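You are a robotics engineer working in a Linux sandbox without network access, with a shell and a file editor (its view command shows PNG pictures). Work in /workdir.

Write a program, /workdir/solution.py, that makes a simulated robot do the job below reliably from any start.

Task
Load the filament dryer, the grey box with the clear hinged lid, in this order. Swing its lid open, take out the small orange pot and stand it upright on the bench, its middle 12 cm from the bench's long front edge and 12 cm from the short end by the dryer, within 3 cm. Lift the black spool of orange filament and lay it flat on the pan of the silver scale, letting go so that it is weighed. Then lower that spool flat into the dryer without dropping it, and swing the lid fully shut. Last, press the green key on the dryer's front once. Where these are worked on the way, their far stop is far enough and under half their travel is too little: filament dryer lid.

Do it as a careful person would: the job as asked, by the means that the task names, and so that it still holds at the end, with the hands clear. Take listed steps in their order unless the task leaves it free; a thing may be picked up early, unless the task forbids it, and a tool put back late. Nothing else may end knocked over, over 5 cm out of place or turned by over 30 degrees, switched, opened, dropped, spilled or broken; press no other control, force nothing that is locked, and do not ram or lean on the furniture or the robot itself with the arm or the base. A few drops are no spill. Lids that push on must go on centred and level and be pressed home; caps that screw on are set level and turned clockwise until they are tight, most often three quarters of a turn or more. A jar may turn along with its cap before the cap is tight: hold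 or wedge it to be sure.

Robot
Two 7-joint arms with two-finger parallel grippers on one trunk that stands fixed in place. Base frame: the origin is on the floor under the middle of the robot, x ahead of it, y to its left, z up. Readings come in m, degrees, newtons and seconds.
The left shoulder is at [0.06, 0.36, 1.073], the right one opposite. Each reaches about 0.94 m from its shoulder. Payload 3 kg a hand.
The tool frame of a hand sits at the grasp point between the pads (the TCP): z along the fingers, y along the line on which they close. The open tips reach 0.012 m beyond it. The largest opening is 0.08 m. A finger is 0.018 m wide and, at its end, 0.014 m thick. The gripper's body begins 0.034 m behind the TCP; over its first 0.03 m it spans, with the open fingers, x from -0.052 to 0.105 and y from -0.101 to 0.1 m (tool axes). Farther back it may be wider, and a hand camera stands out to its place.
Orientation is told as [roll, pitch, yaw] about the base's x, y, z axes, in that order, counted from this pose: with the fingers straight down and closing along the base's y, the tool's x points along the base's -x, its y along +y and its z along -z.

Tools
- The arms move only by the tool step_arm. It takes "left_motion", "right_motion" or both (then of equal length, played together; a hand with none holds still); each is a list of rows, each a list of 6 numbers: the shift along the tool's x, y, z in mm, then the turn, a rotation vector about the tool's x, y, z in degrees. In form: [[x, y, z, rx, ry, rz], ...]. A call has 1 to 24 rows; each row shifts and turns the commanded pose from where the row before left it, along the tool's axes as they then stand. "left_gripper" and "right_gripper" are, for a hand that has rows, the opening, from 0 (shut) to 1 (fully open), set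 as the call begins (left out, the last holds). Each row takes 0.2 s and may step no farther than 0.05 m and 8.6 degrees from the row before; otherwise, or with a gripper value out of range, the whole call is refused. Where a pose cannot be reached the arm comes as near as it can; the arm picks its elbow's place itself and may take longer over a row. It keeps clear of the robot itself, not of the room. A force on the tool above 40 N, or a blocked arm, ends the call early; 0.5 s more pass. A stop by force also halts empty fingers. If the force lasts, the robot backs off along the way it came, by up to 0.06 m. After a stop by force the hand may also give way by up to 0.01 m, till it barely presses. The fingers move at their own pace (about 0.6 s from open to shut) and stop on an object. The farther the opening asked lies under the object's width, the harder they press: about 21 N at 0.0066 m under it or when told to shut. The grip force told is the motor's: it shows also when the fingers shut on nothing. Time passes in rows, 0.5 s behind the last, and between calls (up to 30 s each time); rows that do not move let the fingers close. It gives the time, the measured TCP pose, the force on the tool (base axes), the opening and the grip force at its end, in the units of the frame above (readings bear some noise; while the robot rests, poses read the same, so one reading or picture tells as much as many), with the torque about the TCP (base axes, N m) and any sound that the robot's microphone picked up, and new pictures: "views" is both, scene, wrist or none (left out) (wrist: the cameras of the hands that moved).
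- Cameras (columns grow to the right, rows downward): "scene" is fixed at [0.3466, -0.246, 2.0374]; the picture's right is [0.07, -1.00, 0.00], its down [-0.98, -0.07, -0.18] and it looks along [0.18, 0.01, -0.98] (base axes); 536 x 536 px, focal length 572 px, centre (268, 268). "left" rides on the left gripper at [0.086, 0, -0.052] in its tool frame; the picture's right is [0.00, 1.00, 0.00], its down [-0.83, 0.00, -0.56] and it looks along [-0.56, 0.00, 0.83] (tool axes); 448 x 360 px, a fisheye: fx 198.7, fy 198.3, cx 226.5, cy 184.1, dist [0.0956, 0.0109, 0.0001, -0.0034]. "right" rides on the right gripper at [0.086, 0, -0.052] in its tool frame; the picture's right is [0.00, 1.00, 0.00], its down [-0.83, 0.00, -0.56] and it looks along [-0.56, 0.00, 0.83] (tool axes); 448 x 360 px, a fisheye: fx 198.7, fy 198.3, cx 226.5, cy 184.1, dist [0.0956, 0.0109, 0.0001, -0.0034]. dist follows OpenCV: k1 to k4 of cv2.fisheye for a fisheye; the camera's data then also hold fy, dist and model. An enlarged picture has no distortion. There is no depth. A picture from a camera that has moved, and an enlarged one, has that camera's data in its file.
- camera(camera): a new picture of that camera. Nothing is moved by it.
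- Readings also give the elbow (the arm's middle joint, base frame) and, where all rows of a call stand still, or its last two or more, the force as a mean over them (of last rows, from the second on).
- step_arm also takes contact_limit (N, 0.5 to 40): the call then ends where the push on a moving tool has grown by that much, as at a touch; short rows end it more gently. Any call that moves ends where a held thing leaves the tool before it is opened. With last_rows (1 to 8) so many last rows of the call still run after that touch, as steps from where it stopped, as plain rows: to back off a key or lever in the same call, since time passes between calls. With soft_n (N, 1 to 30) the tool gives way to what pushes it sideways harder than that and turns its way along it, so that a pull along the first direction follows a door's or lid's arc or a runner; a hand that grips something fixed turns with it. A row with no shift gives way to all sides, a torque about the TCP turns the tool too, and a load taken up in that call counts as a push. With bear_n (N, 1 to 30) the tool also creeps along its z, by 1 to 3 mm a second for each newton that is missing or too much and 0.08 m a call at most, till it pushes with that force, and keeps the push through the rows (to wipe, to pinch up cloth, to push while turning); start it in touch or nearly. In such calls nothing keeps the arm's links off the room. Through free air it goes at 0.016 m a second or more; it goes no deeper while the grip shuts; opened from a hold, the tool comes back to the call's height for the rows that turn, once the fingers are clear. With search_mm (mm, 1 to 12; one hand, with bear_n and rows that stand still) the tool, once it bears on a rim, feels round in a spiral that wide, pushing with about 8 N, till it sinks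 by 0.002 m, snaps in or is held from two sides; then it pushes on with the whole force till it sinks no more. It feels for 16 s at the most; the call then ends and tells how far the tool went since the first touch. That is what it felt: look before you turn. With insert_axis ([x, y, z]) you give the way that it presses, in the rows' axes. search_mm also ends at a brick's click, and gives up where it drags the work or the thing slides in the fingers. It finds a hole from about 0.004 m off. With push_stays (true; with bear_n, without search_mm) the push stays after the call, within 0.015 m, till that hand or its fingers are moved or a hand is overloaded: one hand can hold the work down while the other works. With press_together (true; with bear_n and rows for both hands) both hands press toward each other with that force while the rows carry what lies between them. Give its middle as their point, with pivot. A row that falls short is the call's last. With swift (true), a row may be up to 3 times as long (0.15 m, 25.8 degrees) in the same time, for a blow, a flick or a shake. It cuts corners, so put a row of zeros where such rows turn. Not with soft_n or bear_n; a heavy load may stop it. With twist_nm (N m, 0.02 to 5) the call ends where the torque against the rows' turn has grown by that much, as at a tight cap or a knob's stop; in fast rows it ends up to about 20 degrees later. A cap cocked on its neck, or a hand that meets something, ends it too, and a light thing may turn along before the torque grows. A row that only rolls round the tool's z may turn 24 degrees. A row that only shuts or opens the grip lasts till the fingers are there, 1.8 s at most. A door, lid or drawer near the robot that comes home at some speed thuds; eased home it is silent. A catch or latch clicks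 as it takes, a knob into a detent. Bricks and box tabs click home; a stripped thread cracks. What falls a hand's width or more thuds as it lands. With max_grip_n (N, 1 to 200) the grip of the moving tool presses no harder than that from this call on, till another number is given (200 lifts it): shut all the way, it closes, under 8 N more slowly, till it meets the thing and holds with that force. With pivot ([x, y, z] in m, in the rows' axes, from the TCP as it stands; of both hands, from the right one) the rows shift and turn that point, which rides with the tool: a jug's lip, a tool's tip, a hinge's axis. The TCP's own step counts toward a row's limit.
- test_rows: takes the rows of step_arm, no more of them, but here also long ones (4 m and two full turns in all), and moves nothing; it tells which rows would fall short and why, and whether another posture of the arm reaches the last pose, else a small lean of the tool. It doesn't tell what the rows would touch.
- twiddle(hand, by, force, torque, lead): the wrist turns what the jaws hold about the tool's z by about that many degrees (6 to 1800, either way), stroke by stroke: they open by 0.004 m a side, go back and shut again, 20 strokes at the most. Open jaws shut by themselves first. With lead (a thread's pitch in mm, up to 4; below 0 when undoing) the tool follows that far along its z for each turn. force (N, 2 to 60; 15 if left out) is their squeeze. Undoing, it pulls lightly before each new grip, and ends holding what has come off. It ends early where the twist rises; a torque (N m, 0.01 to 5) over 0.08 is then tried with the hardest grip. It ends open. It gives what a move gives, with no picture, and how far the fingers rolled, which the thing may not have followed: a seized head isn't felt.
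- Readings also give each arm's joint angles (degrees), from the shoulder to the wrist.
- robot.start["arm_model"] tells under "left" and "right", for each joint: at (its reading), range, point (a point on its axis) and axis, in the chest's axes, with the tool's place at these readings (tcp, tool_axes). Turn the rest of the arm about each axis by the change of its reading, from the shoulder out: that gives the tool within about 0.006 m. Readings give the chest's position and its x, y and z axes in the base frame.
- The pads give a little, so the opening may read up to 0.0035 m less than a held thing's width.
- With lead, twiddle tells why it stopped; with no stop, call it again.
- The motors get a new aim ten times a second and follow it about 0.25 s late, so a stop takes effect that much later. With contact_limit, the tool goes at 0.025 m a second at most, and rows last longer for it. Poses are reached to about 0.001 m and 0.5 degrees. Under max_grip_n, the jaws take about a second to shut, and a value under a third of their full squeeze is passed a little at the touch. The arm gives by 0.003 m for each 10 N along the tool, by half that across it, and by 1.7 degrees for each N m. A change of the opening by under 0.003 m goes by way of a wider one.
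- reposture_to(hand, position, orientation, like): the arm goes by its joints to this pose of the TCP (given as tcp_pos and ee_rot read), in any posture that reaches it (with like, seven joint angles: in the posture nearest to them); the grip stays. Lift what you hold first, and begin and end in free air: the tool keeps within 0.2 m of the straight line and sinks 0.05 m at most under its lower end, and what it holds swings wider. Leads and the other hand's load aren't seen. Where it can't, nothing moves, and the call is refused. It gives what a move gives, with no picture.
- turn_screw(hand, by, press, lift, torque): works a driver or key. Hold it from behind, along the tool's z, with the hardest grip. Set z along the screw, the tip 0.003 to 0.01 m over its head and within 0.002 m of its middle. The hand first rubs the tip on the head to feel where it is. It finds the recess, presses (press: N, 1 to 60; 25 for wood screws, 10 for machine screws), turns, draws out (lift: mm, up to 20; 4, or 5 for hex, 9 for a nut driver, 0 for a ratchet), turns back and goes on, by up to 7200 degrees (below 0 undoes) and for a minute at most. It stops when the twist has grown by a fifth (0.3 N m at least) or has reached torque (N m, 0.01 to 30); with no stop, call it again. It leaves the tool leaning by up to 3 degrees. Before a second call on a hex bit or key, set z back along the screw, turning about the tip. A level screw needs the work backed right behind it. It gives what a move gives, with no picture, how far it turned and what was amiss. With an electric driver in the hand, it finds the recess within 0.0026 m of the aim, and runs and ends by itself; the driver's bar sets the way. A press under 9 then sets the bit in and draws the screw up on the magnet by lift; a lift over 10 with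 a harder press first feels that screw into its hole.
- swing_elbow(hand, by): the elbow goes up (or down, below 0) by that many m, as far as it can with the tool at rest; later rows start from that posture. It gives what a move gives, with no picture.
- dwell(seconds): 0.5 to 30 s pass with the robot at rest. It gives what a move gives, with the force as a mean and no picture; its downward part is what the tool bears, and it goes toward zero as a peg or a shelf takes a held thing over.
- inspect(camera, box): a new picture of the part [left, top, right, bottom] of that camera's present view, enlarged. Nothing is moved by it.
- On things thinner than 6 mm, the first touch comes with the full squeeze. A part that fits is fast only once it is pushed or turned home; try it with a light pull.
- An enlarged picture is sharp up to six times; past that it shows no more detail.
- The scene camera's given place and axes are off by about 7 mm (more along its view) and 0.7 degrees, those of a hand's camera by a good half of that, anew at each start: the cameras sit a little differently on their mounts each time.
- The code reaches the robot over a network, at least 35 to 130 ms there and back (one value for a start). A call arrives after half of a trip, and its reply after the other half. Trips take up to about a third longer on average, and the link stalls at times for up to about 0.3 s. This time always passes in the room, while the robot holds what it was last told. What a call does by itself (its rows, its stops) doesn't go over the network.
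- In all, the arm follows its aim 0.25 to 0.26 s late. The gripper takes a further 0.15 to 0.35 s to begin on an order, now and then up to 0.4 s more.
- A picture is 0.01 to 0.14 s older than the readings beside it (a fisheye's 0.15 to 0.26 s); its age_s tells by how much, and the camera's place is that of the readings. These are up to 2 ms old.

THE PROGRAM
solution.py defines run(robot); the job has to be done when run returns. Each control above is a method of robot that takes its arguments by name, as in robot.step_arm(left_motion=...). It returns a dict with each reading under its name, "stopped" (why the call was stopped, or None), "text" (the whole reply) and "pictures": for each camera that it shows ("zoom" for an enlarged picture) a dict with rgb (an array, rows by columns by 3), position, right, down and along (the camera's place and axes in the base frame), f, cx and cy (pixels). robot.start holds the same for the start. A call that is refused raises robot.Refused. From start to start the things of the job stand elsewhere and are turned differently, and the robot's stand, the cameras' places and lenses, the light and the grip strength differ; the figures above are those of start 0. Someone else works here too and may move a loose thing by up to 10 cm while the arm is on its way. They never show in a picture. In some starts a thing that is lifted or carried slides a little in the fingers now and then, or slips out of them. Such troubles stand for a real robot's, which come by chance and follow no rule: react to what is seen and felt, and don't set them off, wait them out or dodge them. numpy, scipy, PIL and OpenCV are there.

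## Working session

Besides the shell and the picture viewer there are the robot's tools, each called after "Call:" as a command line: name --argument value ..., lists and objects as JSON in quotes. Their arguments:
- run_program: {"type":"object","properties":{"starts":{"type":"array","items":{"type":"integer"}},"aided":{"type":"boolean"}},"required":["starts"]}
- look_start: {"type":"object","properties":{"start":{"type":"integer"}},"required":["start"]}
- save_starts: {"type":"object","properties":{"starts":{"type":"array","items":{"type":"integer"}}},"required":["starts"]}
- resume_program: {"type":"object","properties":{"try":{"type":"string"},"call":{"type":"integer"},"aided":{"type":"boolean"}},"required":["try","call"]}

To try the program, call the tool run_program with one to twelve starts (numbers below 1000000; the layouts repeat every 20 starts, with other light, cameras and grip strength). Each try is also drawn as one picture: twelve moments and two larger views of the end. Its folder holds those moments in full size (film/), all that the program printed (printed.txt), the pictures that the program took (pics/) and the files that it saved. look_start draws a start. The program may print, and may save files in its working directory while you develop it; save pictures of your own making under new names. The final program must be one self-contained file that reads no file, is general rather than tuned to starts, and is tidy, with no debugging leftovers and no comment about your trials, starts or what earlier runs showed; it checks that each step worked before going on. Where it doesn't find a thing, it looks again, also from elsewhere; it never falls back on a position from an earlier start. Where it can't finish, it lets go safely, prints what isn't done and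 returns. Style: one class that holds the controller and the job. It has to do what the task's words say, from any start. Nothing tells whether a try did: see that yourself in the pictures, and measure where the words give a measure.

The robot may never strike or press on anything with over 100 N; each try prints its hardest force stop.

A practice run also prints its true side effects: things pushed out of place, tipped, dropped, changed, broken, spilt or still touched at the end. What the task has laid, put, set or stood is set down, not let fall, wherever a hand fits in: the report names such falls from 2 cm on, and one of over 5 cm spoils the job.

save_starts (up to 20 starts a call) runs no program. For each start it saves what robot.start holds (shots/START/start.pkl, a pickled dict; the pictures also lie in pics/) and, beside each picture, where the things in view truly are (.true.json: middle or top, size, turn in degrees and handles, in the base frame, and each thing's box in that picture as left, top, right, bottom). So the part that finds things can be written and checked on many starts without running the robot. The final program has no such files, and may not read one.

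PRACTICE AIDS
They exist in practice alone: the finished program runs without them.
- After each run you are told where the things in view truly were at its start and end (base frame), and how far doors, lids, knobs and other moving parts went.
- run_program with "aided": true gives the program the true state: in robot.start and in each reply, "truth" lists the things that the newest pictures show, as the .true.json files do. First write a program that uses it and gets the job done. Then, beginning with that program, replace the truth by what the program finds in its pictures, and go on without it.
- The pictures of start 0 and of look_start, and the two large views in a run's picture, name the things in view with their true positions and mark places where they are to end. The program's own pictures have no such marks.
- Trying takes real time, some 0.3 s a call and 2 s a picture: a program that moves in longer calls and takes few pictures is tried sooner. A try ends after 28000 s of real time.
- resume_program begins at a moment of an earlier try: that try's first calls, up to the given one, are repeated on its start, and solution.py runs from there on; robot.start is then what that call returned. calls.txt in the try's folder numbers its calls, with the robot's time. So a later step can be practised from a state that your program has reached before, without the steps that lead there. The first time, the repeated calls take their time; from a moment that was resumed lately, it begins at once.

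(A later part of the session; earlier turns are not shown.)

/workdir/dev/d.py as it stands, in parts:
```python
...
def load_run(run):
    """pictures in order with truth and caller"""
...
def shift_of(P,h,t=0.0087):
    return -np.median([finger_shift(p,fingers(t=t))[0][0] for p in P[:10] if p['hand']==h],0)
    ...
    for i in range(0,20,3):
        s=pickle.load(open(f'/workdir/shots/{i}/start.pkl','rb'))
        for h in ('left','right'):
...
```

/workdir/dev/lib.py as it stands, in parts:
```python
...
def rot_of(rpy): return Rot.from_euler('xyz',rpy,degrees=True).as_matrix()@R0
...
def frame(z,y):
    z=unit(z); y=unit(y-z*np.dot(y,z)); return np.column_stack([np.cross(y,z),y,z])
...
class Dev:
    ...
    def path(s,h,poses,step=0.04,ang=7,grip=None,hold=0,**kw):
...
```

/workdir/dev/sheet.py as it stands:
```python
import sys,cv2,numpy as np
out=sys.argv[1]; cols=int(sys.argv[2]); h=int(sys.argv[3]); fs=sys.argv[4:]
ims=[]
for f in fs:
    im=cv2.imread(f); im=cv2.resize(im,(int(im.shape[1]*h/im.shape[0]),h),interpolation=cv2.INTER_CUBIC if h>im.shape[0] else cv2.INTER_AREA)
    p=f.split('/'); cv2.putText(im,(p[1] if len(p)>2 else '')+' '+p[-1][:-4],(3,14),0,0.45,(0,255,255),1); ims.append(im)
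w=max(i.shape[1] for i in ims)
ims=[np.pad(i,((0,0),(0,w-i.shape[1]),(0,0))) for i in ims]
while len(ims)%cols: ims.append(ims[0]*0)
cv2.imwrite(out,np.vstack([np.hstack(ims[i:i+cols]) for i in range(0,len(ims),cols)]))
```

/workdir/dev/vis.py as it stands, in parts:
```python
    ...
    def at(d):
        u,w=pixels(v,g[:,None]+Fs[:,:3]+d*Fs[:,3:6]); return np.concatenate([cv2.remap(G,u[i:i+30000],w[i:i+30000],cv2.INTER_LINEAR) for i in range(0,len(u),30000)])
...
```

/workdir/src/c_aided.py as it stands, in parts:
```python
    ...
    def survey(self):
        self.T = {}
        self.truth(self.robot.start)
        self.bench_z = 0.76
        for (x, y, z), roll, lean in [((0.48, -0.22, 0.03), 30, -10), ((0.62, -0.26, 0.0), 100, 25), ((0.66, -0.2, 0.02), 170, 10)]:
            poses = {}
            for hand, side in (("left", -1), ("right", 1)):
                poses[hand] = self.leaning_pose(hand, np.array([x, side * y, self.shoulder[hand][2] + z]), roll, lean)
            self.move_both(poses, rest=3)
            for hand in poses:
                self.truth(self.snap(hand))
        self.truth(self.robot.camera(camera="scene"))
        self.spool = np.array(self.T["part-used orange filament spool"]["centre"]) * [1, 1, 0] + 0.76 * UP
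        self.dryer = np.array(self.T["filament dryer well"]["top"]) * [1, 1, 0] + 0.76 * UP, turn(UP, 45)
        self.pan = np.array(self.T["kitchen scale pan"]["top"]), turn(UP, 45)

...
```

```bash
cd /workdir; cat dev/lib.py; for f in t1 t2 t3 t4 t5 t6; do echo "#### $f"; cat dev/$f.py; done; echo; cat dev/e32.py; ls runs/029_start14 runs/029_start14/pics; cat runs/029_start14/log.txt | cut -c1-220 | head -40
```

```text
import numpy as np, cv2, json, pickle
from scipy.spatial.transform import Rotation as Rot
np.set_printoptions(precision=4,suppress=True,linewidth=200)
R0=np.diag([-1.,1.,-1.])
Z=np.array([0,0,1.])
def unit(v): v=np.array(v,float); return v/np.linalg.norm(v)
def rot_of(rpy): return Rot.from_euler('xyz',rpy,degrees=True).as_matrix()@R0
def rpy_of(R): return Rot.from_matrix(R@R0.T).as_euler('xyz',degrees=True)
def Rz(a): return Rot.from_euler('z',a,degrees=True).as_matrix()
def Ry(a): return Rot.from_euler('y',a,degrees=True).as_matrix()
def Rx(a): return Rot.from_euler('x',a,degrees=True).as_matrix()
def Rax(ax,a): return Rot.from_rotvec(unit(ax)*np.radians(a)).as_matrix()
def frame(z,y):
    z=unit(z); y=unit(y-z*np.dot(y,z)); return np.column_stack([np.cross(y,z),y,z])
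def project(pic,P):
    P=np.atleast_2d(P)-np.array(pic['position'])
    x=P@np.array(pic['right']);y=P@np.array(pic['down']);z=P@np.array(pic['along'])
    if pic.get('model')=='fisheye':
        r=np.hypot(x,y)+1e-12; th=np.arctan2(r,z);k=pic['dist']
        d=th*(1+k[0]*th**2+k[1]*th**4+k[2]*th**6+k[3]*th**8)
        return np.stack([pic['cx']+pic['f']*d*x/r,pic['cy']+pic['fy']*d*y/r],-1)
    return np.stack([pic['cx']+pic['f']*x/z,pic['cy']+pic['f']*y/z],-1)
class Dev:
    def __init__(s,robot):
        s.r=robot; s.last=robot.start
        s.cmd={h:s.pose(h) for h in ('left','right')}
    def pose(s,h): return np.array(s.last[h+'_tcp_pos']),rot_of(s.last[h+'_ee_rot'])
    def rows(s,p0,R0_,p1,R1,step=0.04,ang=7):
        rv=Rot.from_matrix(R0_.T@R1).as_rotvec()
        n=max(1,int(np.ceil(max(np.linalg.norm(p1-p0)/step,np.degrees(np.linalg.norm(rv))/ang))))
        out=[];R=R0_
        for i in range(n):
            out.append([*(R.T@(p1-p0)/n*1000),*np.degrees(rv/n)])
            R=R@Rot.from_rotvec(rv/n).as_matrix()
        return [[float(v) for v in r] for r in out]
    def path(s,h,poses,step=0.04,ang=7,grip=None,hold=0,**kw):
        p0,Rc=s.cmd[h]; rows=[]
        for p,R in poses:
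            if R is None:R=Rc
            p=np.array(p,float)
            rows+=s.rows(p0,Rc,p,R,step,ang); p0,Rc=p,R
        rows+=[[0]*6]*hold
        if grip is not None: kw[h+'_gripper']=grip
        s.cmd[h]=(p0,Rc)
        for i in range(0,len(rows),24):
            s.last=s.r.step_arm(**{h+'_motion':rows[i:i+24]},**kw)
            if s.last['stopped']: s.cmd[h]=s.pose(h); break
        if 'soft_n' in kw or 'bear_n' in kw: s.cmd[h]=s.pose(h)
        s.show(h,p0,Rc)
        return s.last
    def move(s,h,p,R=None,**kw): return s.path(h,[(p,R)],**kw)
    def settle(s,h,p,R=None,n=2):
        for i in range(n):
            q,Q=s.pose(h); e=np.array(p)-q
            if np.linalg.norm(e)<0.0004: break
            c,C=s.cmd[h]
            s.move(h,c+e,C)
    def show(s,h,p=None,R=None):
        l=s.last; q,Q=s.pose(h)
        e='' if p is None else f"err {np.round((q-p)*1000,1)} {np.round(Rot.from_matrix(Q@R.T).as_rotvec(degrees=True),1)}"
        std=('time_s','left_','right_','chest','left joints','right joints')
        extra=[x for x in l['text'].split('\n') if not x.startswith(std)]
        print(h[0],'t',l['time_s'],'at',l[h+'_tcp_pos'],e,'F',l[h+'_ft_force'],'T',l[h+'_torque'],'op',l[h+'_opening'],l[h+'_finger_force'],'q',[round(v) for v in l[h+'_joint angles']],extra or '')
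    def grip(s,h,g,n=1,**kw):
        s.last=s.r.step_arm(**{h+'_motion':[[0]*6]*n,h+'_gripper':g},**kw); s.show(h,*s.cmd[h]); return s.last
    def zoom(s,cam,P,half):
        pic=s.r.camera(camera=cam)['pictures'][cam]
        u,v=project(pic,P)[0]
        H_,W_=pic["rgb"].shape[:2]; u=np.clip(u,half,W_-half); v=np.clip(v,half,H_-half)
        return s.r.inspect(camera=cam,box=[int(u-half),int(v-half),int(u+half),int(v+half)])
    def truth(s,cam='scene'):
        return {t['name']:t for t in s.r.camera(camera=cam)['truth']}
def ortho(pic,centre,half,res,yaw=0):
    n=int(round(2*half/res)); g=(np.arange(n)-(n-1)/2)*res
    ex=Rz(yaw)@np.array([1.,0,0]); ey=Rz(yaw)@np.array([0,1.,0])
    P=np.array(centre)+g[None,:,None]*ex-g[:,None,None]*ey
    uv=project(pic,P.reshape(-1,3)).reshape(n,n,2).astype(np.float32)-0.5
    return cv2.remap(pic['rgb'],uv[...,0],uv[...,1],cv2.INTER_CUBIC)
def loadpic(f):
    p=json.load(open(f+'.json')); p['rgb']=cv2.imread(f+'.png')[:,:,::-1].copy(); return p
def bp(pic,uv,z):
    d=(uv[0]-pic['cx'])/pic['f']*np.array(pic['right'])+(uv[1]-pic['cy'])/pic['f']*np.array(pic['down'])+np.array(pic['along'])
    o=np.array(pic['position']); return o+d*(z-o[2])/d[2]
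#### t1
from d import *
run='029_start14'
P=load_run(run); T=json.load(open(f'/workdir/runs/{run}/truth.json')); L=open(f'/workdir/runs/{run}/log.txt').read().split('\n')
for p,t in zip(P[3:],T):
    if p['hand']=='scene' or 'zoom' in p['name']: continue
    l=[x for x in L[:t[0]] if ' p=[' in x][-1]
    if l.split()[3]!=p['hand'][0]: continue
    tcp=np.array(eval(re.search(r'p=(\[.*?\])',l)[1])); d=p['tcp']-tcp
    print(p['name'],tcp,(d*1000).round(1),(p['tool_axes'].T@d*1000).round(1))
#### t2
from d import *
run='029_start14'; P=load_run(run); e=np.r_[shift_of(P,'right'),0,0,0]; print(e)
Z_=[p for p in P if p['name'] in('017_zoom','021_zoom','050_zoom')]
rows=[]
for z in (0.106,0.06):
    r=[]
    for p in Z_:
        im=ortho(corrected(p,e),well(run)+[0,0,z]+Rz(45)@[0,0.015,0],0.165,0.0005,45)
        for k in np.arange(-0.15,0.16,0.05):
            c=int(330+k/0.0005); cv2.line(im,(c,0),(c,8),(255,255,0)); c=int(330-(k-0.015)/0.0005); cv2.line(im,(0,c),(8,c),(255,255,0))
        r.append(im)
    rows.append(np.hstack(r))
cv2.imwrite('s.png',np.vstack(rows)[:,:,::-1])
#### t3
from d import *
def dryer_outline(q):
    g,gz,gr,pw,py,pz,x0,x1,y0,y1,kx,ky,kz,kr=q
    L=lambda a,b,o,k,n:np.column_stack([np.linspace(a,b,n),np.tile(o,(n,1)),np.tile(unit(np.subtract(b,a)),(n,1)),np.full(n,k)])
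    parts=[]
    for s in (1,-1):
        parts+=[L([s*g,-.1,gz],[s*g,.1,gz],[s,0,0],DARK_OUTSIDE,40),L([-.1,s*g,gz],[.1,s*g,gz],[0,s,0],DARK_OUTSIDE,40),L([s*pw,.135,pz],[s*pw,.16,pz],[s,0,0],STEP,8)]
    parts+=[L([-.09,py,pz],[.09,py,pz],[0,1,0],STEP,40),L([x0,.138,pz],[x0,.155,pz],[-1,0,0],LIGHT_OUTSIDE,8),L([x1,.138,pz],[x1,.155,pz],[1,0,0],LIGHT_OUTSIDE,8)]
    for a,b in((0,.01),(.072,.082)):
        parts+=[L([a,y0,pz],[b,y0,pz],[0,-1,0],LIGHT_OUTSIDE,5),L([a,y1,pz],[b,y1,pz],[0,1,0],LIGHT_OUTSIDE,5)]
    a=np.radians(np.arange(0,360,15)); n=np.column_stack([np.cos(a),np.sin(a),0*a])
    parts+=[np.column_stack([[kx,ky,kz]+kr*n,n,np.cross(UP,n),np.full(len(a),STEP)])]
    return np.vstack(parts)
q0=np.array([.122,.106,.02,.098,.165,.06,-.004,.086,.134,.158,-.072,.146,.064,.009])
runs=['027_start9','029_start0','029_start14','029_start19','026_start19']
data=[]
for r in runs:
    P=load_run(r); Zs=[p for p in P if 'zoom' in p['name'] and 'find_dryer' in p['st']]; Zs=Zs[:1] if r[:3]=='026' else Zs[:2]
    data.append((r,shift_of(P,'right'),Zs))
along=np.array(CAM['along'])
def unpack(x): return x[:14],x[14],x[15:].reshape(-1,3)
x=np.r_[q0,0,np.zeros(3*len(runs))]
def views(x):
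    q,d,T=unpack(x)
    return [(corrected(p,np.r_[sh+d*along,t]),well(r)) for (r,sh,Zs),t in zip(data,T) for p in Zs]
for span in (0.004,0.002,0.0015):
    O=dryer_outline(x[:14]); E=[edges(v,O,w,Rz(45),span) for v,w in views(x)]
    W=np.concatenate([e[1] for e in E]); M=[e[0]@v['axes'] for e,(v,w) in zip(E,views(x))]
    def gaps(x):
        O=dryer_outline(x[:14])[:,:3]@Rz(45).T
        return np.concatenate([((O+w-v['position'])@v['axes']*m).sum(1) for (v,w),m in zip(views(x),M)])
    for it in range(3):
        w=W/(1+(gaps(x)/(span/(2+it)))**2)
        x=least_squares(lambda y:np.r_[np.sqrt(w)*gaps(y),0.02*(y[:14]-q0),0.02*y[15:],50*y[14:15]],x,method='lm').x
    g=gaps(x); print(x[:15].round(4),np.sqrt((w*g*g).sum()/w.sum()))
print(np.degrees(x[15:].reshape(-1,3)).round(2))
G=g.reshape(len(E),-1); WW=W.reshape(len(E),-1)
seg=np.cumsum([0,40,40,8,40,40,8,40,8,8,5,5,5,5,24])
for a,b in zip(seg,seg[1:]): print(a,(np.median(G[:,a:b],1)*1000).round(1),WW[:,a:b].mean(1).round(1))
#### t4
from d import *
P=load_run('029_start14')+load_run('029_start0')
for a,b in zip(P,P[1:]):
    if 'zoom' not in b['name']: continue
    va,vb=view_of(a),view_of(b); vb['position']=va['position']
    u,v=np.meshgrid(np.arange(448)+.5,np.arange(448)+.5)
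    pts=vb['position']+np.stack([(u-b['cx'])/b['f'],(v-b['cy'])/b['f'],u*0+1],-1)@vb['axes'].T
    im=np.nan_to_num(colours(va,pts)).mean(-1).astype('f'); z=cv2.GaussianBlur(b['rgb'].mean(-1).astype('f'),(0,0),.7)
    W=np.eye(2,3,dtype='f'); c,W=cv2.findTransformECC(z[90:430,40:408].copy(),im[90:430,40:408].copy(),W,cv2.MOTION_AFFINE)
    print(b['name'],round(c,3),(W@[184,170,1]-[184,170]).round(2),W[:,:2].ravel().round(4))
#### t5
from d import *
SP='part-used orange filament spool'
ims=[];prof=[]
for run in ['029_start14','029_start0','026_start14']:
    P=load_run(run); E={h:np.r_[shift_of(P,h),0,0,0] for h in ('left','right')}
    for i,p in enumerate(P):
        if SP in p['T'] and (('find_spool' in p['st'] and 'zoom' in p['name']) or (p['st'][-2:]==['carry_spool','snap'] and 'zoom' in P[i-1]['name'])):
            c=np.array(p['T'][SP]['centre']); c[2]=p['T'][SP]['foot_top_z'][1]; v=corrected(p,E[p['hand']])
            O=ring([0,0,0],.1,.1,.1,STEP); x,sup,g,W=fit([v],O,lambda x,v:(x,np.eye(3)),c,(0.004,0.002,0.0015))
            print(run,p['name'],((x-c)*1000).round(1),round(sup,2),'height',round(v['position'][2]-c[2],3))
            a=np.radians(np.arange(0,360,0.5)); r=np.arange(0.02,0.11,0.00025)
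            pol=np.nan_to_num(colours(v,x+r[:,None,None]*np.stack([np.cos(a),np.sin(a),0*a],-1)))
            ims.append((255*(pol.clip(0,255)/255)**0.6).astype('uint8'))
for im in ims:
    for r in np.arange(0.02,0.11,0.01): cv2.line(im,(0,int((r-.02)/.00025)),(10,int((r-.02)/.00025)),(255,255,0))
ims=ims[:9]
cv2.imwrite('s.png',np.vstack([np.hstack(ims[i:i+3]) for i in (0,3,6)])[:,:,::-1])
#### t6
from d import *
ims=[]
def tick(im,res):
    n=im.shape[0]
    for k in np.arange(-0.12,0.121,0.02):
        c=int(n/2+k/res); cv2.line(im,(c,0),(c,14 if abs(k)<1e-6 else 6),(255,255,0)); cv2.line(im,(0,c),(14 if abs(k)<1e-6 else 6,c),(255,255,0))
    return im
for run in ['029_start14','029_start0']:
    P=load_run(run); e=np.r_[shift_of(P,'right'),0,0,0]
    for p in P:
        if 'zoom' in p['name'] and 'find_scale' in p['st']:
            c=np.array(p['T']['kitchen scale pan']['top']); ims.append(tick(ortho(corrected(p,e),c,0.13,0.0004,45),0.0004))
P=load_run('029_start14'); e=np.r_[shift_of(P,'right'),0,0,0]
for p in P:
    if p['name'] in('046_right','133_right'):
        v=corrected(p,e); a=p['T']['filament dryer lid']['now']; print(a)
        o=well('start14')+Rz(45)@[0,-0.128,0.106]; A=Rz(45)@Rx(a); g=(np.arange(650)-324.5)*0.0005
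        pts=o+np.stack([g[None,:]+0*g[:,None],0.128-g[:,None]+0*g[None,:],0*g[None,:]+0*g[:,None]],-1)@A.T
        ims.append(tick(np.nan_to_num(colours(v,pts)).clip(0,255).astype('uint8'),0.0005))
    if p['name'] in('053_right','070_zoom'):
        t=p['T']['printed desiccant pot']; c=np.array(t['centre']); c[2]=t['foot_top_z'][1]
        ims.append(tick(ortho(corrected(p,e),c,0.065,0.0002,45),0.0002))
cv2.imwrite('s.png',np.vstack([np.hstack(ims[i:i+3]) for i in (0,3)])[:,:,::-1])


def run(robot):
    s=DryerLoader(robot); s.bench_z=0.76; h='right'; SP='part-used orange filament spool'
    out=open('out.txt','w')
    def sp():
        return {t['name']:t for t in robot.camera(camera=h)['truth']}.get(SP)
    def show(tag,t=True):
        n=s.now; t=sp() if t else None
        print(tag,n[h+'_tcp_pos'],'F',n[h+'_ft_force'],'T',n[h+'_torque'],'w',n[h+'_opening'],n['stopped'] or '',t and (np.round((np.array(t['centre'])-n[h+'_tcp_pos'])*1000).tolist(),t['tilt']),[round(v) for v in n[h+'_joint angles']],file=out,flush=True)
        return t
    def foot(): return np.array(sp()['centre'])*[1,1,0]+0.76*UP
    for lean,depth in ((20,0.002),(28,0.001),(20,-0.002),(12,0.003)):
        f=foot(); pose=s.leaning_pose(h,f+UP*(0.065-depth),180,lean)
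        s.travel(h,(pose[0]+0.035*UP,pose[1]),opening=0.0); s.settle(h)
        s.try_move(h,pose,guard=4); show(f'in {lean} {depth}',False)
        s.set_fingers(h,0.08); show('spread')
        s.try_move(h,s.shifted(h,0.02*UP),stride=0.005,rest=3); show('up')
        s.now=robot.dwell(seconds=10); show('dwell')
        a=s.aim[h]
        for k in range(2):
            s.try_move(h,(a[0]+0.045*UP,a[1]),a,(a[0]+0.045*heading(45),a[1]),a,(a[0]+0.045*heading(-45),a[1]),a,stride=0.05,rest=3); show('shaken')
        s.try_move(h,s.shifted(h,-0.025*UP),stride=0.005,guard=5); show('down',False); s.set_fingers(h,0.0); show('let go')
        s.move(h,s.shifted(h,0.04*UP),stride=0.01)
runs/029_start14:
calls.txt
film
film.png
log.txt
pics
printed.txt
solution.py
truth.json

runs/029_start14/pics:
000_left.json
000_left.png
000_right.json
000_right.png
000_scene.json
000_scene.png
002_left.json
002_left.png
003_right.json
003_right.png
006_left.json
006_left.png
007_right.json
007_right.png
009_left.json
009_left.png
010_right.json
010_right.png
011_scene.json
011_scene.png
016_right.json
016_right.png
017_zoom.json
017_zoom.png
020_right.json
020_right.png
021_zoom.json
021_zoom.png
027_right.json
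027_right.png
046_right.json
046_right.png
049_right.json
049_right.png
050_zoom.json
050_zoom.png
053_right.json
053_right.png
059_right.json
059_right.png
063_right.json
063_right.png
069_right.json
069_right.png
070_zoom.json
070_zoom.png
073_right.json
073_right.png
074_zoom.json
074_zoom.png
078_left.json
078_left.png
079_zoom.json
079_zoom.png
083_left.json
083_left.png
088_left.json
088_left.png
094_left.json
094_left.png
100_left.json
100_left.png
101_zoom.json
101_zoom.png
106_right.json
106_right.png
107_zoom.json
107_zoom.png
111_right.json
111_right.png
116_right.json
116_right.png
119_right.json
119_right.png
125_right.json
125_right.png
126_zoom.json
126_zoom.png
129_right.json
129_right.png
130_zoom.json
130_zoom.png
133_right.json
133_right.png
156_right.json
156_right.png
157_zoom.json
157_zoom.png
163_right.json
163_right.png
167_right.json
167_right.png
171_right.json
171_right.png
172_zoom.json
172_zoom.png
1 survey>move_both step_arm r t=2.8 p=[0.4789, -0.2203, 1.1023] F=[0.2, 1.1, -0.2] T=[0.0, -0.01, 0.01] w=0.0799/0.1 q=[11, -14, 7, 127, 2, 76, -31] 
2 survey>snap camera
3 survey>snap camera
4 survey>move_both step_arm r t=6.1 p=[0.6196, -0.2601, 1.0733] F=[-0.1, -1.1, 0.7] T=[0.02, -0.02, -0.02] w=0.0799/0.1 q=[14, -6, -4, 134, -1, 27, -99] 
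5 survey>snap camera
6 survey>snap camera
7 survey>move_both step_arm r t=9.8 p=[0.6599, -0.201, 1.0933] F=[-1.0, -0.4, 0.0] T=[0.0, -0.03, 0.0] w=0.0799/0.0 q=[18, 6, -3, 110, 0, 54, -170] 
8 survey>snap camera
9 survey>snap camera
10 survey camera
11 park>glide step_arm l t=13.5 p=[0.4797, 0.4008, 1.1533] F=[0.4, 0.0, -0.6] T=[-0.03, 0.02, 0.02] w=0.0799/0.1 q=[19, -27, -21, 132, -10, 74, -112] 
12 find_dryer>travel>glide step_arm r t=18.9 p=[0.77, -0.3305, 1.0657] F=[-0.3, -0.6, -0.2] T=[0.03, -0.01, -0.02] w=0.0799/0.1 q=[22, 21, -19, 98, -16, 45, -59] 
13 find_dryer>travel>glide step_arm r t=20.9 p=[0.7881, -0.3526, 1.0616] F=[-1.1, -0.2, -0.8] T=[0.01, -0.02, 0.0] w=0.0799/0.1 q=[26, 25, -26, 95, -15, 43, -42] 
14 find_dryer>zoom>snap camera
15 find_dryer>zoom inspect
16 find_dryer>travel>glide step_arm r t=25.3 p=[0.7686, -0.3802, 1.0576] F=[-0.9, -1.0, 0.2] T=[0.04, -0.02, 0.02] w=0.0799/0.1 q=[7, 17, -9, 111, -22, 21, -131] 
17 find_dryer>zoom>snap camera
18 find_dryer>zoom inspect
19 open_lid>travel>glide step_arm r t=30.7 p=[0.7897, -0.3233, 0.9147] F=[-0.3, 0.9, 1.6] T=[0.02, -0.01, 0.01] w=0.0601/0.0 q=[18, 36, -13, 99, -61, 32, -166] 
20 open_lid>settle step_arm r t=31.7 p=[0.7913, -0.3241, 0.9122] F=[0.2, -0.5, -0.2] T=[0.02, 0.03, 0.0] w=0.0601/0.1 q=[18, 36, -13, 99, -61, 31, -166] 
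21 open_lid>settle step_arm r t=32.7 p=[0.79, -0.3227, 0.9125] F=[0.2, 0.3, -0.7] T=[0.0, 0.03, 0.0] w=0.0601/0.1 q=[18, 36, -14, 100, -62, 31, -165] 
22 open_lid>settle step_arm r t=33.7 p=[0.7911, -0.3239, 0.9137] F=[-0.3, 0.2, 0.9] T=[0.02, 0.02, 0.0] w=0.0601/0.1 q=[18, 36, -14, 99, -62, 31, -166] 
23 open_lid>snap camera
24 open_lid step_arm r t=36.2 p=[0.8028, -0.3367, 0.8742] F=[-1.0, -0.1, 0.2] T=[0.02, 0.03, -0.02] w=0.0601/0.0 q=[16, 42, -14, 96, -63, 28, -164] 
25 open_lid>settle step_arm r t=37.1 p=[0.8043, -0.3368, 0.872] F=[-0.1, 0.4, 0.4] T=[0.0, 0.01, -0.01] w=0.0601/0.1 q=[16, 42, -14, 95, -62, 29, -165] 
26 open_lid>settle step_arm r t=38.1 p=[0.8034, -0.3356, 0.8722] F=[-0.4, -0.3, 0.9] T=[0.02, -0.01, 0.0] w=0.0601/0.0 q=[17, 42, -14, 95, -63, 29, -164] 
27 open_lid>follow_lid>feel_along step_arm r t=46.2 p=[0.861, -0.3941, 0.9936] F=[-0.4, 0.0, -1.3] T=[-0.01, 0.04, 0.02] w=0.0599/0.1 q=[12, 39, -14, 86, -63, 33, -173] 
28 open_lid>follow_lid>feel_along step_arm r t=47.2 p=[0.8668, -0.3998, 1.0002] F=[-0.7, 0.9, -1.8] T=[0.03, 0.02, -0.01] w=0.0599/0.0 q=[12, 40, -15, 84, -63, 33, -173] 
29 open_lid>follow_lid>set_fingers step_arm r t=49.0 p=[0.8667, -0.3995, 1.0009] F=[-0.5, 0.8, -0.2] T=[-0.01, 0.0, 0.0] w=0.0132/0.8 q=[12, 40, -15, 84, -63, 33, -173] 
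30 open_lid>follow_lid>feel_along step_arm r t=51.0 p=[0.8599, -0.3928, 1.0048] F=[-1.2, 0.4, -0.6] T=[0.01, -0.01, 0.0] w=0.0132/1.0 q=[29, 44, -32, 88, -92, 38, -138] 
31 open_lid>follow_lid>set_fingers step_arm r t=52.6 p=[0.8597, -0.3925, 1.0046] F=[-0.6, 0.7, -0.6] T=[0.03, 0.02, -0.02] w=0.0206/0.2 q=[29, 44, -32, 88, -92, 38, -138] 
32 open_lid>follow_lid>feel_along step_arm r t=54.0 p=[0.8575, -0.3902, 1.007] F=[-1.0, 0.0, -1.2] T=[0.04, 0.01, 0.01] w=0.0204/0.1 q=[34, 47, -36, 89, -101, 46, -127] 
33 open_lid>follow_lid>set_fingers step_arm r t=55.8 p=[0.8573, -0.3898, 1.0069] F=[-1.1, 0.7, -0.2] T=[0.06, 0.03, -0.03] w=0.0496/0.2 q=[34, 47, -36, 89, -101, 46, -127] 
34 open_lid>follow_lid>feel_along step_arm r t=65.4 p=[0.8019, -0.5098, 1.0311] F=[-0.8, 0.2, 0.1] T=[-0.04, 0.01, 0.0] w=0.0494/0.0 q=[22, 32, -33, 102, -116, 38, -33] 
35 open_lid>follow_lid>feel_along step_arm r t=71.3 p=[0.8926, -0.6023, 1.0455] F=[0.5, -0.5, -0.1] T=[-0.06, -0.01, 0.02] w=0.0494/0.1 q=[8, 51, -31, 71, -112, 30, -37] 
36 open_lid>back_off step_arm r t=73.1 p=[0.8445, -0.5533, 1.0496] F=[1.1, -0.4, 0.2] T=[-0.02, 0.0, -0.01] w=0.0494/0.0 q=[17, 40, -34, 90, -117, 36, -31] 
37 open_lid>find_lid_angle>snap camera
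38 stand_pot>find_pot>travel>glide step_arm r t=76.4 p=[0.7857, -0.3818, 0.9935] F=[0.5, -0.2, -0.6] T=[0.0, 0.01, 0.02] w=0.0494/0.1 q=[-6, 25, 4, 107, -38, 18, -119] 
39 stand_pot>find_pot>zoom>snap camera
40 stand_pot>find_pot>zoom inspect
```

View /workdir/start0/pics/000_scene.png

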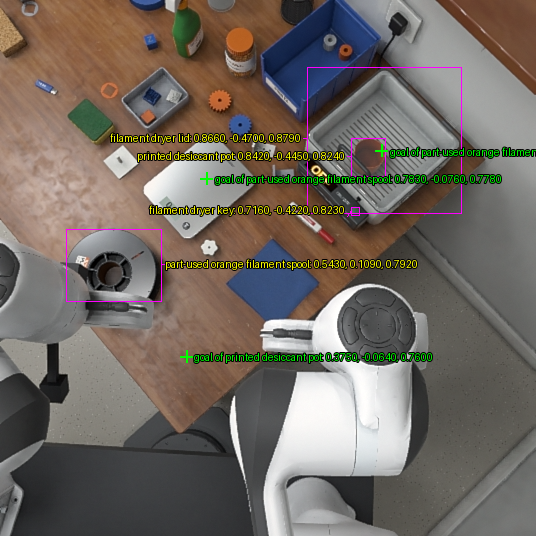

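```bash
cd /workdir; P=runs/029_start14/pics; python3 dev/sheet.py dev/s.png 3 360 $P/000_left.png $P/000_right.png $P/000_scene.png $P/002_left.png $P/006_left.png $P/009_left.png $P/003_right.png $P/007_right.png $P/010_right.png
```

```text
(no output)
```

View /workdir/dev/s.png

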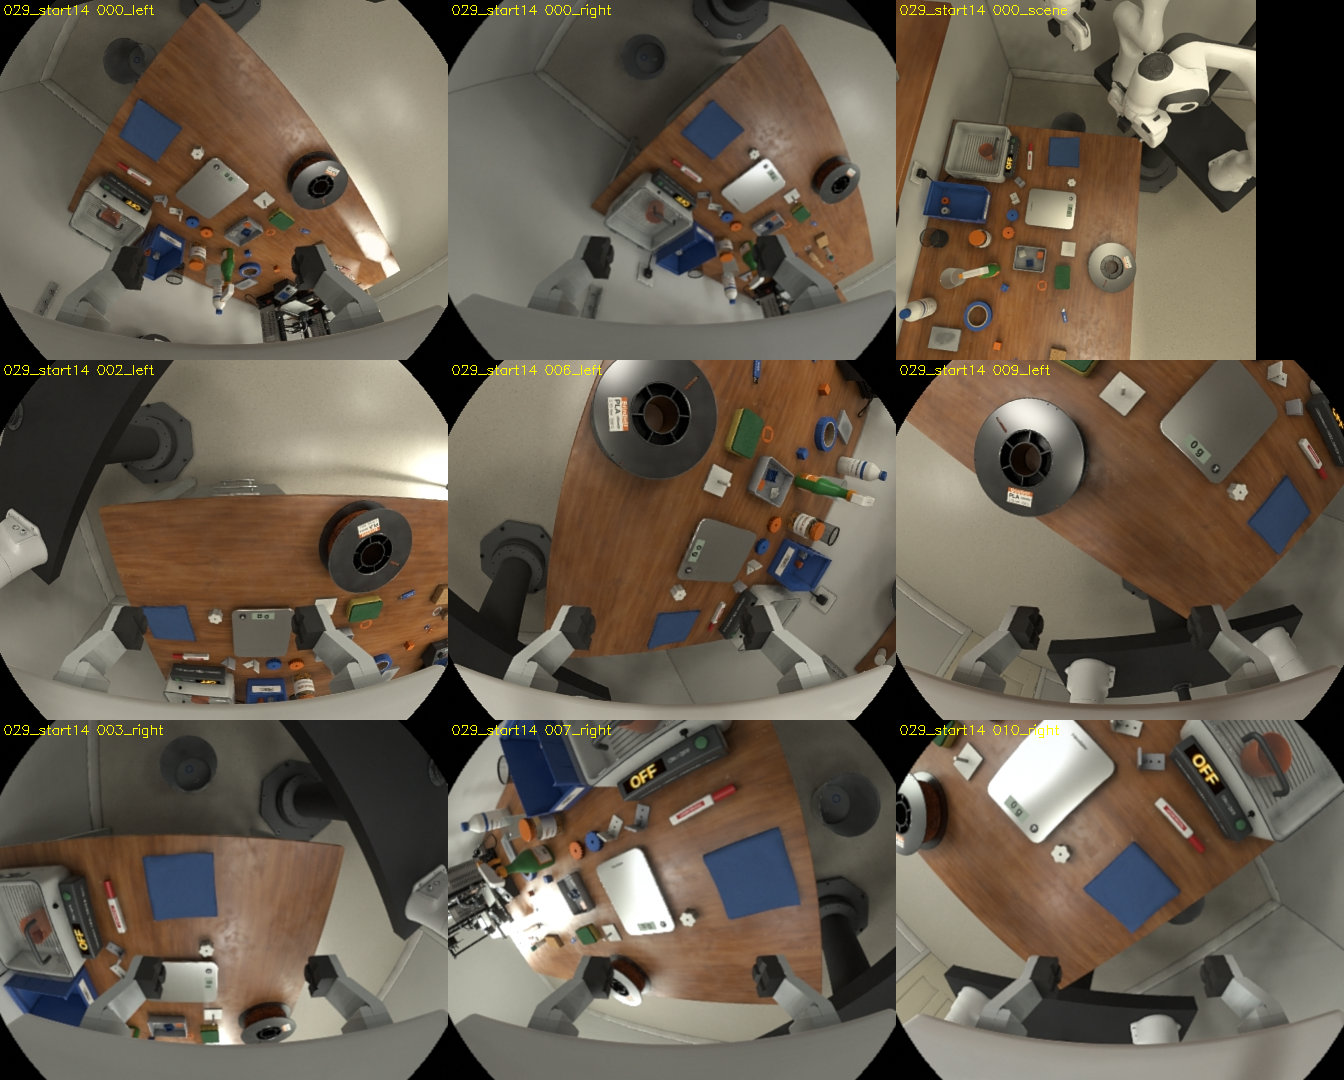

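```bash
cd /workdir; mkdir -p old && cp src/*.py old/; cat > src/a_see.py <<'EOF'


# ---------------------------------------------------------------------- outlines
# An outline has a row for each point: its place, the outward and the lengthwise
# direction of the edge there, and what kind of edge it is.

STEP, DARK_OUTSIDE, LIGHT_OUTSIDE, DARK_LINE, LIGHT_LINE = range(5)


def stroke(start, end, outward, kind, spacing=0.003):
    way = np.subtract(end, start)
    points = np.linspace(start, end, max(6, int(np.linalg.norm(way) / spacing)))
    return np.array([[*point, *unit(outward), *unit(way), kind] for point in points])


def rounded_box(centre, half_x, half_y, radius, kind):
    radial = np.array([heading(angle) for angle in np.arange(0.5, 361, 1)])
    dense = centre + radius * radial + np.sign(radial) * [half_x - radius, half_y - radius, 0]
    lengths = np.r_[0, np.cumsum(np.linalg.norm(np.diff(dense, axis=0), axis=1))]
    even = np.linspace(0, lengths[-1], max(16, int(lengths[-1] / 0.003)), endpoint=False)
    points = np.column_stack([np.interp(even, lengths, column) for column in dense.T])
    ways = map(unit, np.roll(points, -1, 0) - np.roll(points, 1, 0))
    return np.array([[*point, *np.cross(way, UP), *way, kind] for point, way in zip(points, ways)])


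def circle(centre, radius, kind):
    return rounded_box(centre, radius, radius, radius, kind)


OUTLINES = {
    "fingers": np.vstack([part for s in (-1, 1) for part in (
        stroke([0.00875, s * 0.0487, -0.0043], [0.00875, s * 0.0487, 0.01], s * Y, LIGHT_OUTSIDE, 0.001),
        stroke([0.00675, s * 0.0487, -0.0063], [-0.00675, s * 0.0487, -0.0063], s * Y - UP, LIGHT_OUTSIDE, 0.001))]),
    "dryer": np.vstack([
        rounded_box(0.105 * UP, 0.123, 0.123, 0.02, DARK_OUTSIDE),
        stroke([-0.09, 0.165, PANEL], [0.09, 0.165, PANEL], Y, STEP),
        *(stroke([s * 0.099, 0.135, PANEL], [s * 0.099, 0.16, PANEL], s * X, STEP) for s in (-1, 1)),
        rounded_box(DISPLAY, 0.0447, 0.0114, 0.001, LIGHT_OUTSIDE),
        circle(KEY, 0.0087, STEP)]),
    "lid": rounded_box(0.128 * Y, 0.1238, 0.1238, 0.02, DARK_LINE),
    "scale": np.vstack([
        rounded_box([0, 0.018, PAN_HEIGHT], 0.0842, 0.109, 0.019, STEP),
        rounded_box([0, 0.105, PAN_HEIGHT], 0.03, 0.012, 0.002, STEP),
        circle([-0.056, 0.105, PAN_HEIGHT], 0.009, STEP)]),
    "spool": np.vstack([circle(HEIGHT["spool"] * UP, radius, kind)
                        for radius, kind in ((0.0995, STEP), (0.047, LIGHT_OUTSIDE), (0.0287, LIGHT_LINE))]),
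    "pot": circle(HEIGHT["pot"] * UP, 0.0345, STEP),
    "bench corner": np.vstack([stroke(0.02 * X, 0.45 * X, Y, STEP, 0.005),
                               stroke(-0.02 * Y, -0.45 * Y, -X, STEP, 0.005)]),
}


# ---------------------------------------------------------------------- pictures

def shades(view, points):
    """The colours, on a log scale, in which a view shows a table of points; NaN out of its sight."""
    x, y, z = np.moveaxis((points - view["position"]) @ view["axes"], -1, 0)
    if view.get("model") == "fisheye":
        radius = np.hypot(x, y) + 1e-9
        angle = np.arctan2(radius, z)
        scale = np.where(angle < 1.1, angle * np.polyval([*view["dist"][::-1], 1], angle ** 2), 9) / radius
    else:
        scale = 1 / np.maximum(z, 1e-3)
    columns = view["cx"] - 0.5 + view["f"] * scale * x
    rows = view["cy"] - 0.5 + view.get("fy", view["f"]) * scale * y
    colours = cv2.remap(view["rgb"].astype("f"), columns.astype("f"), rows.astype("f"),
                        cv2.INTER_CUBIC, borderValue=(np.nan,) * 3)
    return np.log(np.maximum(colours, 0) + 20)


def placed(outline, frame):
    """Points, outward and lengthwise directions of an outline in the base frame."""
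    points, outward, lengthwise = (outline[:, k:k + 3] @ frame[1].T for k in (0, 3, 6))
    return points + frame[0], outward, lengthwise


def edge_map(views, centre, count, cell):
    """The edges that the views show on a level plane, as complex numbers of twice their direction."""
    ticks = np.arange(-2 * count, 2 * count + 1) * cell / 2
    points = centre + ticks[None, :, None] * X + ticks[:, None, None] * Y
    total, weights = 0, 1e-9
    for view in views:
        smooth = cv2.GaussianBlur(shades(view, points), (7, 7), 1.6)[::2, ::2]
        slope_y, slope_x = np.gradient(smooth, axis=(0, 1))
        edges = ((slope_x + 1j * slope_y) ** 2).mean(-1)
        weight = np.isfinite(edges) / ((points[::2, ::2] - view["position"]) ** 2).sum(-1)
        edges = np.nan_to_num(edges)
        total, weights = total + weight * edges / (abs(edges) + 0.04 ** 2), weights + weight
    return total / (weights + 0.2 * weights.max())


def search(views, outline, near, reach, yaws, cell):
    """The level frame within reach of a place at which the outline lies best on the views' edges."""
    def pair(field):
        return np.dstack([field.real, field.imag]).astype("f")

    half, span = int(np.hypot(*outline[:, :2].T).max() / cell) + 1, int(reach / cell)
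    heights = outline[:, 2].round(3)
    maps = {z: pair(edge_map(views, near + z * UP, half + span, cell)) for z in np.unique(heights)}
    results = []
    for yaw in yaws:
        points, outward, _ = placed(outline, (half * cell, turn(UP, yaw)))
        scores = 0
        for z, edges in maps.items():
            pattern, chosen = np.zeros((2 * half + 1,) * 2, complex), heights == z
            columns, rows = np.round(points[chosen, :2].T / cell).astype(int)
            np.add.at(pattern, (rows, columns), (outward[chosen] @ [1, 1j, 0]) ** 2)
            scores = scores + cv2.matchTemplate(edges, pair(pattern), cv2.TM_CCORR)
        _, score, _, (column, row) = cv2.minMaxLoc(scores)
        results.append((score / len(outline), column - span, row - span, yaw))
    score, column, row, yaw = max(results)
    return (near + [column * cell, row * cell, 0], turn(UP, yaw)), score


def best_of(view, outline, frames, width):
    """Which of many frames puts the outline on edges of the right kind."""
    origins, axes = (np.array(part) for part in zip(*frames))
    inner, middle, outer = (
        shades(view, origins[:, None] + (outline[:, :3] + offset * outline[:, 3:6]) @ axes.transpose(0, 2, 1)).mean(-1)
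        for offset in (-width, 0, width))
    dip = np.minimum(inner, outer) - middle
    contrast = np.choose(outline[:, 9].astype(int), [abs(outer - inner), inner - outer, outer - inner, dip, -dip])
    return frames[np.nan_to_num(contrast).clip(-0.3, 0.3).sum(1).argmax()]


def nearest_edges(view, outline, frame, span):
    """For each outline point, the normal of the plane of sight through the edge near it, and its clearness."""
    points, outward, lengthwise = placed(outline, frame)
    pixel = np.median(np.linalg.norm(points - view["position"], axis=1)) / view["f"]
    span = max(span, 1.5 * pixel)
    count = int(2.5 * span / pixel) + 10
    offsets = np.arange(-count, count + 1) * pixel / 2.5
    profiles = shades(view, points[:, None] + offsets[:, None] * outward[:, None])
    slope = gaussian_filter1d(profiles, 2.3, axis=1, order=1) * 5.8
    bend = gaussian_filter1d(profiles.mean(-1), 2.3, axis=1, order=2) * 13
    kinds = [np.sqrt((slope ** 2).mean(-1)), -slope.mean(-1), slope.mean(-1), bend, -bend]
    strength = np.nan_to_num(np.choose(outline[:, 9:].astype(int), kinds))
    peaks = (strength >= np.roll(strength, 1, 1)) & (strength > np.roll(strength, -1, 1)) & (abs(offsets) < span)
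    best = np.where(peaks, strength * (1 - 0.5 * (offsets / span) ** 2), -1).argmax(1).clip(1, 2 * count - 1)
    each = np.arange(len(points))
    before, peak, after = (strength[each, best + k] for k in (-1, 0, 1))
    found = offsets[best] + pixel / 5 * np.clip((before - after) / (before - 2 * peak + after - 1e-9), -1, 1)
    normals = np.cross(points + found[:, None] * outward - view["position"], lengthwise)
    return normals / np.linalg.norm(normals, axis=1)[:, None], np.clip(peak * peaks[each, best] / 0.15, 0, 1)


def fit(views, outline, frame, freedom, spans=(0.005, 0.0025, 0.0015)):
    """Move a frame till the outline lies on the views' edges. Tells how much of it does.

    freedom says how far, in m and radians, the frame may shift along and turn about its own axes,
    and the camera about the tool's axes."""
    freedom = np.r_[freedom, np.zeros(9 - len(freedom))]

    def moved(change, view=None):
        shift, twist, lean = np.reshape(change * freedom, (3, 3))
        origin, axes = frame[0] + frame[1] @ shift, frame[1] @ Rotation.from_rotvec(twist).as_matrix()
        if view is None:
            return origin, axes
        tcp, tool = view["tool"]
        back = Rotation.from_rotvec(tool @ -lean).as_matrix()
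        return tcp + back @ (origin - tcp), back @ axes

    def gaps(change):
        return np.array([((placed(outline, moved(change, view))[0] - view["position"]) * normal).sum(1)
                         for view, normal in zip(views, normals)])

    change = np.zeros(9)
    for span in spans:
        normals, clearness = zip(*(nearest_edges(view, outline, moved(change, view), span) for view in views))
        for tightness in (2, 3, 5):
            weights = np.sqrt(clearness / (1 + (gaps(change) * tightness / span) ** 2))
            change = least_squares(lambda c: np.r_[(weights * gaps(c)).ravel(), 0.001 * c], change, method="lm").x
    return moved(change), (clearness * (abs(gaps(change)) < 0.001)).mean(1).max()
EOF
cat > src/a_head.py <<'EOF'
"""Load the filament dryer: open it, take the pot out, weigh the spool, put it in, shut it, switch it on."""
import itertools
import re

import cv2
import numpy as np
from scipy.ndimage import gaussian_filter1d
from scipy.optimize import least_squares
from scipy.spatial.transform import Rotation

X, Y, UP = np.eye(3)
FINGERS_DOWN = np.diag([-1.0, 1.0, -1.0])

# The robot.
FULL_OPENING = 0.08
TIP = 0.012                                   # fingertips beyond the TCP
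WRIST_REACH, WRIST_BACK, WRIST_SIDE = 0.719, 0.207, 0.088
ELBOW_UP = [0, -25, 0, 131, 0, 73, -120]      # a relaxed posture
CAMERA_AT = np.array([0.086, 0.0, -0.052])    # hand camera in the tool frame
CAMERA_SLANT = 34.0                           # between its view and the fingers

# The dryer. Its frame lies on the bench under the middle of the well: x along the
# hinge to the left, y to the front. The lid's frame lies on the hinge, turning with it.
HINGE = np.array([0.0, -0.128, 0.106])
WELL_FLOOR, WELL_RIM, WELL_HALF = 0.034, 0.106, 0.112
PANEL = 0.0583
DISPLAY = np.array([0.0409, 0.146, PANEL])
KEY = np.array([-0.072, 0.146, 0.0656])
LID_SKIRT = -0.1235                           # x of the lid's right-hand skirt
LID_UPRIGHT = 84.0                            # here the hinge's friction holds the lid
HOOK_OPENING = 0.06                           # one finger under the handle, one before the box

# The other things. Their frames lie under their middles.
HEIGHT = {"pot": 0.06, "spool": 0.065}
POT_FROM_EDGES = 0.12
PAN_HEIGHT = 0.018


# ---------------------------------------------------------------------- geometry
# A frame or pose is a pair: its origin and a matrix with its axes as columns.

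def unit(vector):
    return np.asarray(vector, float) / np.linalg.norm(vector)


def turn(axis, degrees):
    return Rotation.from_rotvec(unit(axis) * np.radians(degrees)).as_matrix()


def heading(degrees):
    return turn(UP, degrees) @ X


def bearing(vector):
    return np.degrees(np.arctan2(vector[1], vector[0]))


def level(vector):
    return np.array([vector[0], vector[1], 0.0])


def tool_axes(fingers, camera_side):
    """Axes of a tool whose fingers point one way, with its camera toward the other."""
    z = unit(fingers)
    x = unit(camera_side - z * (camera_side @ z))
    return np.column_stack([x, np.cross(z, x), z])


def between(keys, counts):
    """Evenly spaced steps through a list of tuples, the first tuple left out."""
    keys = np.array(keys, float)
    return [a + (b - a) * (i + 1) / n for a, b, n in zip(keys, keys[1:], counts) for i in range(n)]
EOF
cat > dev/off.py <<'EOF'
import sys,time; sys.path.insert(0,'/workdir/dev')
import d as D
from lib import ortho
import pickle,json
exec(open('/workdir/src/a_head.py').read()+open('/workdir/src/a_see.py').read())
np.set_printoptions(precision=4,suppress=True,linewidth=200)
def mk(p,shift):
    v=dict(p); v['axes']=np.column_stack([p['right'],p['down'],p['along']]); v['tool']=(p['tcp'],p['tool_axes'])
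    v['position']=p['tcp']+p['tool_axes']@(CAMERA_AT+shift); return v
def cam_shift(p):
    v=mk(p,np.zeros(3)); tcp,tool=v['tool']
    t=np.arange(-0.015,0.016,0.0015)
    fr=[(tcp+v['axes']@[a,b,1.5*c],tool) for a,b,c in itertools.product(t,t,t)]
    f=best_of(v,OUTLINES['fingers'],fr,0.0015)
    f,s=fit([v],OUTLINES['fingers'],f,[.1]*3,(0.002,0.001))
    return tool.T@(tcp-f[0]),s
def views(run):
    P=D.load_run(run)
    sh={h:np.median([cam_shift(p)[0] for p in P[:10] if p['hand']==h],0) for h in ('left','right')}
    return [mk(p,sh[p['hand']]) for p in P if p['hand']!='scene']
RUNS=['029_start14','029_start0','029_start19','027_start9']
if __name__=='__main__':
    for run in RUNS:
        P=D.load_run(run)
        for h in ('left','right'):
            t=time.time(); r=[cam_shift(p) for p in P[:10] if p['hand']==h]
            print(run,h,[((a*1000).round(1).tolist(),round(float(s),2)) for a,s in r],(D.shift_of(P,h)*1000).round(1),round(time.time()-t,1))
EOF
python3 dev/off.py
```

```text
029_start14 left [([0.3, 4.1, 1.1], 0.93), ([0.3, 4.1, 1.1], 0.94), ([0.3, 4.1, 1.1], 0.92), ([0.3, 4.2, 1.1], 0.92)] [0.3 4.1 1.1] 1.3
029_start14 right [([0.1, -5.3, -6.0], 0.94), ([0.1, -5.3, -5.9], 0.92), ([0.1, -5.2, -6.0], 0.93), ([0.1, -5.2, -6.0], 0.93)] [ 0.1 -5.3 -6. ] 1.2
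029_start0 left [([-1.1, 1.3, -3.0], 0.95), ([-1.0, 1.4, -3.1], 0.93), ([-1.0, 1.4, -3.1], 0.94), ([-1.0, 1.4, -3.1], 0.93)] [-1.   1.4 -3.1] 1.1
029_start0 right [([-0.3, -1.5, 1.9], 0.95), ([-0.3, -1.5, 2.0], 0.94), ([-0.2, -1.4, 1.9], 0.93), ([-0.3, -1.4, 1.9], 0.91)] [-0.3 -1.4  1.9] 1.1
029_start19 left [([-6.7, -0.8, 0.3], 0.97), ([-6.7, -0.8, 0.2], 0.95), ([-6.7, -0.8, 0.2], 0.94), ([-6.6, -0.7, 0.2], 0.93)] [-6.7 -0.8  0.2] 1.1
029_start19 right [([-1.7, 0.4, 0.1], 0.93), ([-1.7, 0.4, 0.2], 0.93), ([-1.6, 0.5, 0.1], 0.94), ([-1.7, 0.5, 0.1], 0.93)] [-1.7  0.5  0.1] 1.2
027_start9 left [([-6.6, -2.3, -0.6], 0.95), ([-6.5, -2.2, -0.7], 0.93), ([-6.5, -2.2, -0.7], 0.96), ([-6.4, -2.1, -0.7], 0.93)] [-6.5 -2.2 -0.7] 1.2
027_start9 right [([-0.8, 1.7, 3.1], 0.93), ([-0.8, 1.7, 3.1], 0.93), ([-0.8, 1.7, 3.1], 0.91), ([-0.8, 1.7, 3.1], 0.93)] [-0.8  1.7  3.1] 1.1
```

```bash
cd /workdir; cat > dev/o2.py <<'EOF'
from off import *
def startviews(i):
    s=pickle.load(open(f'/workdir/shots/{i}/start.pkl','rb')); V=[]
    for h in ('left','right'):
        p=dict(s['pictures'][h]); p['tcp']=np.array(s[h+'_tcp_pos']); p['tool_axes']=D.rot_of(s[h+'_ee_rot']); V.append(mk(p,cam_shift(p)[0]))
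    T={}
    for f in glob.glob(f'/workdir/shots/{i}/pics/*.true.json'):
        j=json.load(open(f)); j=j if isinstance(j,list) else j.get('things',j)
        T.update({t['name']:t for t in j})
    return V,T,s
import glob
def sweep(V):
    zs=np.arange(0.6,0.96,0.006)
    E=[(abs(edge_map(V,np.array([0.7,0,z]),50,0.008))**2).mean() for z in zs]
    return zs,np.array(E)
def coarse(V,z,T,tag):
    c=np.array([0.65,0,z]); out=[]
    for name,yaws,tn,key in (('dryer',np.arange(0,360,4),'filament dryer well','top'),('scale',np.arange(0,360,4),'kitchen scale pan','top'),('spool',[0],'part-used orange filament spool','centre')):
        t=time.time(); f,s=search(V,OUTLINES[name],c,0.6,yaws,0.004)
        if name=='dryer': dr=f
        e=(f[0]-T[tn][key])[:2]*1000 if tn in T else f[0]
        out.append(f"{name} {e.round()} {bearing(f[1][:,0]):.0f} {s:.2f} ({time.time()-t:.1f}s)")
    t=time.time(); f,s=search(V,OUTLINES['bench corner'],dr[0]+0.55*dr[1][:,1],0.5,bearing(dr[1][:,0])+np.add.outer([0,90],np.arange(-20,21,2)).ravel(),0.006)
    out.append(f"corner {(dr[1].T@(f[0]-dr[0]))[:2]} {bearing(f[1][:,0]):.0f} {s:.2f} ({time.time()-t:.1f}s)")
    print(tag,' | '.join(out),flush=True)
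if __name__=='__main__':
    for run in RUNS:
        V=views(run)[:8]; T={}
        for p in V[::-1]: T.update(p['T'])
        t=time.time(); zs,E=sweep(V); print(run,zs[E.argmax()],(E*1000).round(0)[::2],time.time()-t)
        coarse(V,zs[E.argmax()],T,run)
EOF
cd dev; python3 o2.py
```

```text
029_start14 0.7680000000000001 [ 31.  32.  33.  34.  35.  37.  39.  41.  44.  50.  56.  63.  76.  95. 105.  96.  81.  71.  68.  65.  59.  53.  50.  50.  50.  50.  50.  49.  50.  52.] 1.4130897521972656
029_start14 dryer [-3.  2.] 44 0.29 (2.9s) | scale [-5.  1.] 44 0.47 (0.9s) | spool [-8. -1.] 0 0.54 (0.3s) | corner [-0.1944  0.746 ] 46 0.54 (0.5s)
029_start0 0.7740000000000001 [ 30.  30.  31.  32.  33.  34.  36.  38.  41.  45.  50.  57.  68.  87. 102. 100.  86.  75.  69.  70.  60.  55.  53.  51.  51.  51.  51.  51.  53.  52.] 1.434704303741455
029_start0 dryer [-8.  6.] 44 0.27 (2.9s) | scale [-5. -4.] 44 0.35 (1.0s) | spool [-1.  3.] 0 0.38 (0.3s) | corner [-0.1901  0.7419] 46 0.49 (0.5s)
029_start19 0.7680000000000001 [ 32.  32.  33.  33.  34.  36.  38.  42.  46.  52.  57.  65.  77.  96. 104.  95.  80.  70.  69.  66.  58.  54.  53.  51.  52.  52.  51.  51.  51.  52.] 1.641890287399292
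029_start19 dryer [-7. -2.] 44 0.28 (3.0s) | scale [-5. -3.] 44 0.46 (1.0s) | spool [-2. -3.] 0 0.47 (0.3s) | corner [-0.1859  0.7462] 46 0.52 (0.4s)
027_start9 0.7680000000000001 [ 27.  28.  29.  30.  31.  33.  34.  36.  40.  44.  49.  58.  71.  91. 101.  92.  77.  68.  65.  63.  56.  52.  49.  48.  49.  49.  49.  49.  50.  50.] 1.3623294830322266
027_start9 dryer [-7.  1.] 44 0.26 (2.9s) | scale [-5. -4.] 44 0.43 (1.0s) | spool [-3.  2.] 0 0.46 (0.3s) | corner [-0.1817  0.7505] 44 0.54 (0.5s)
```

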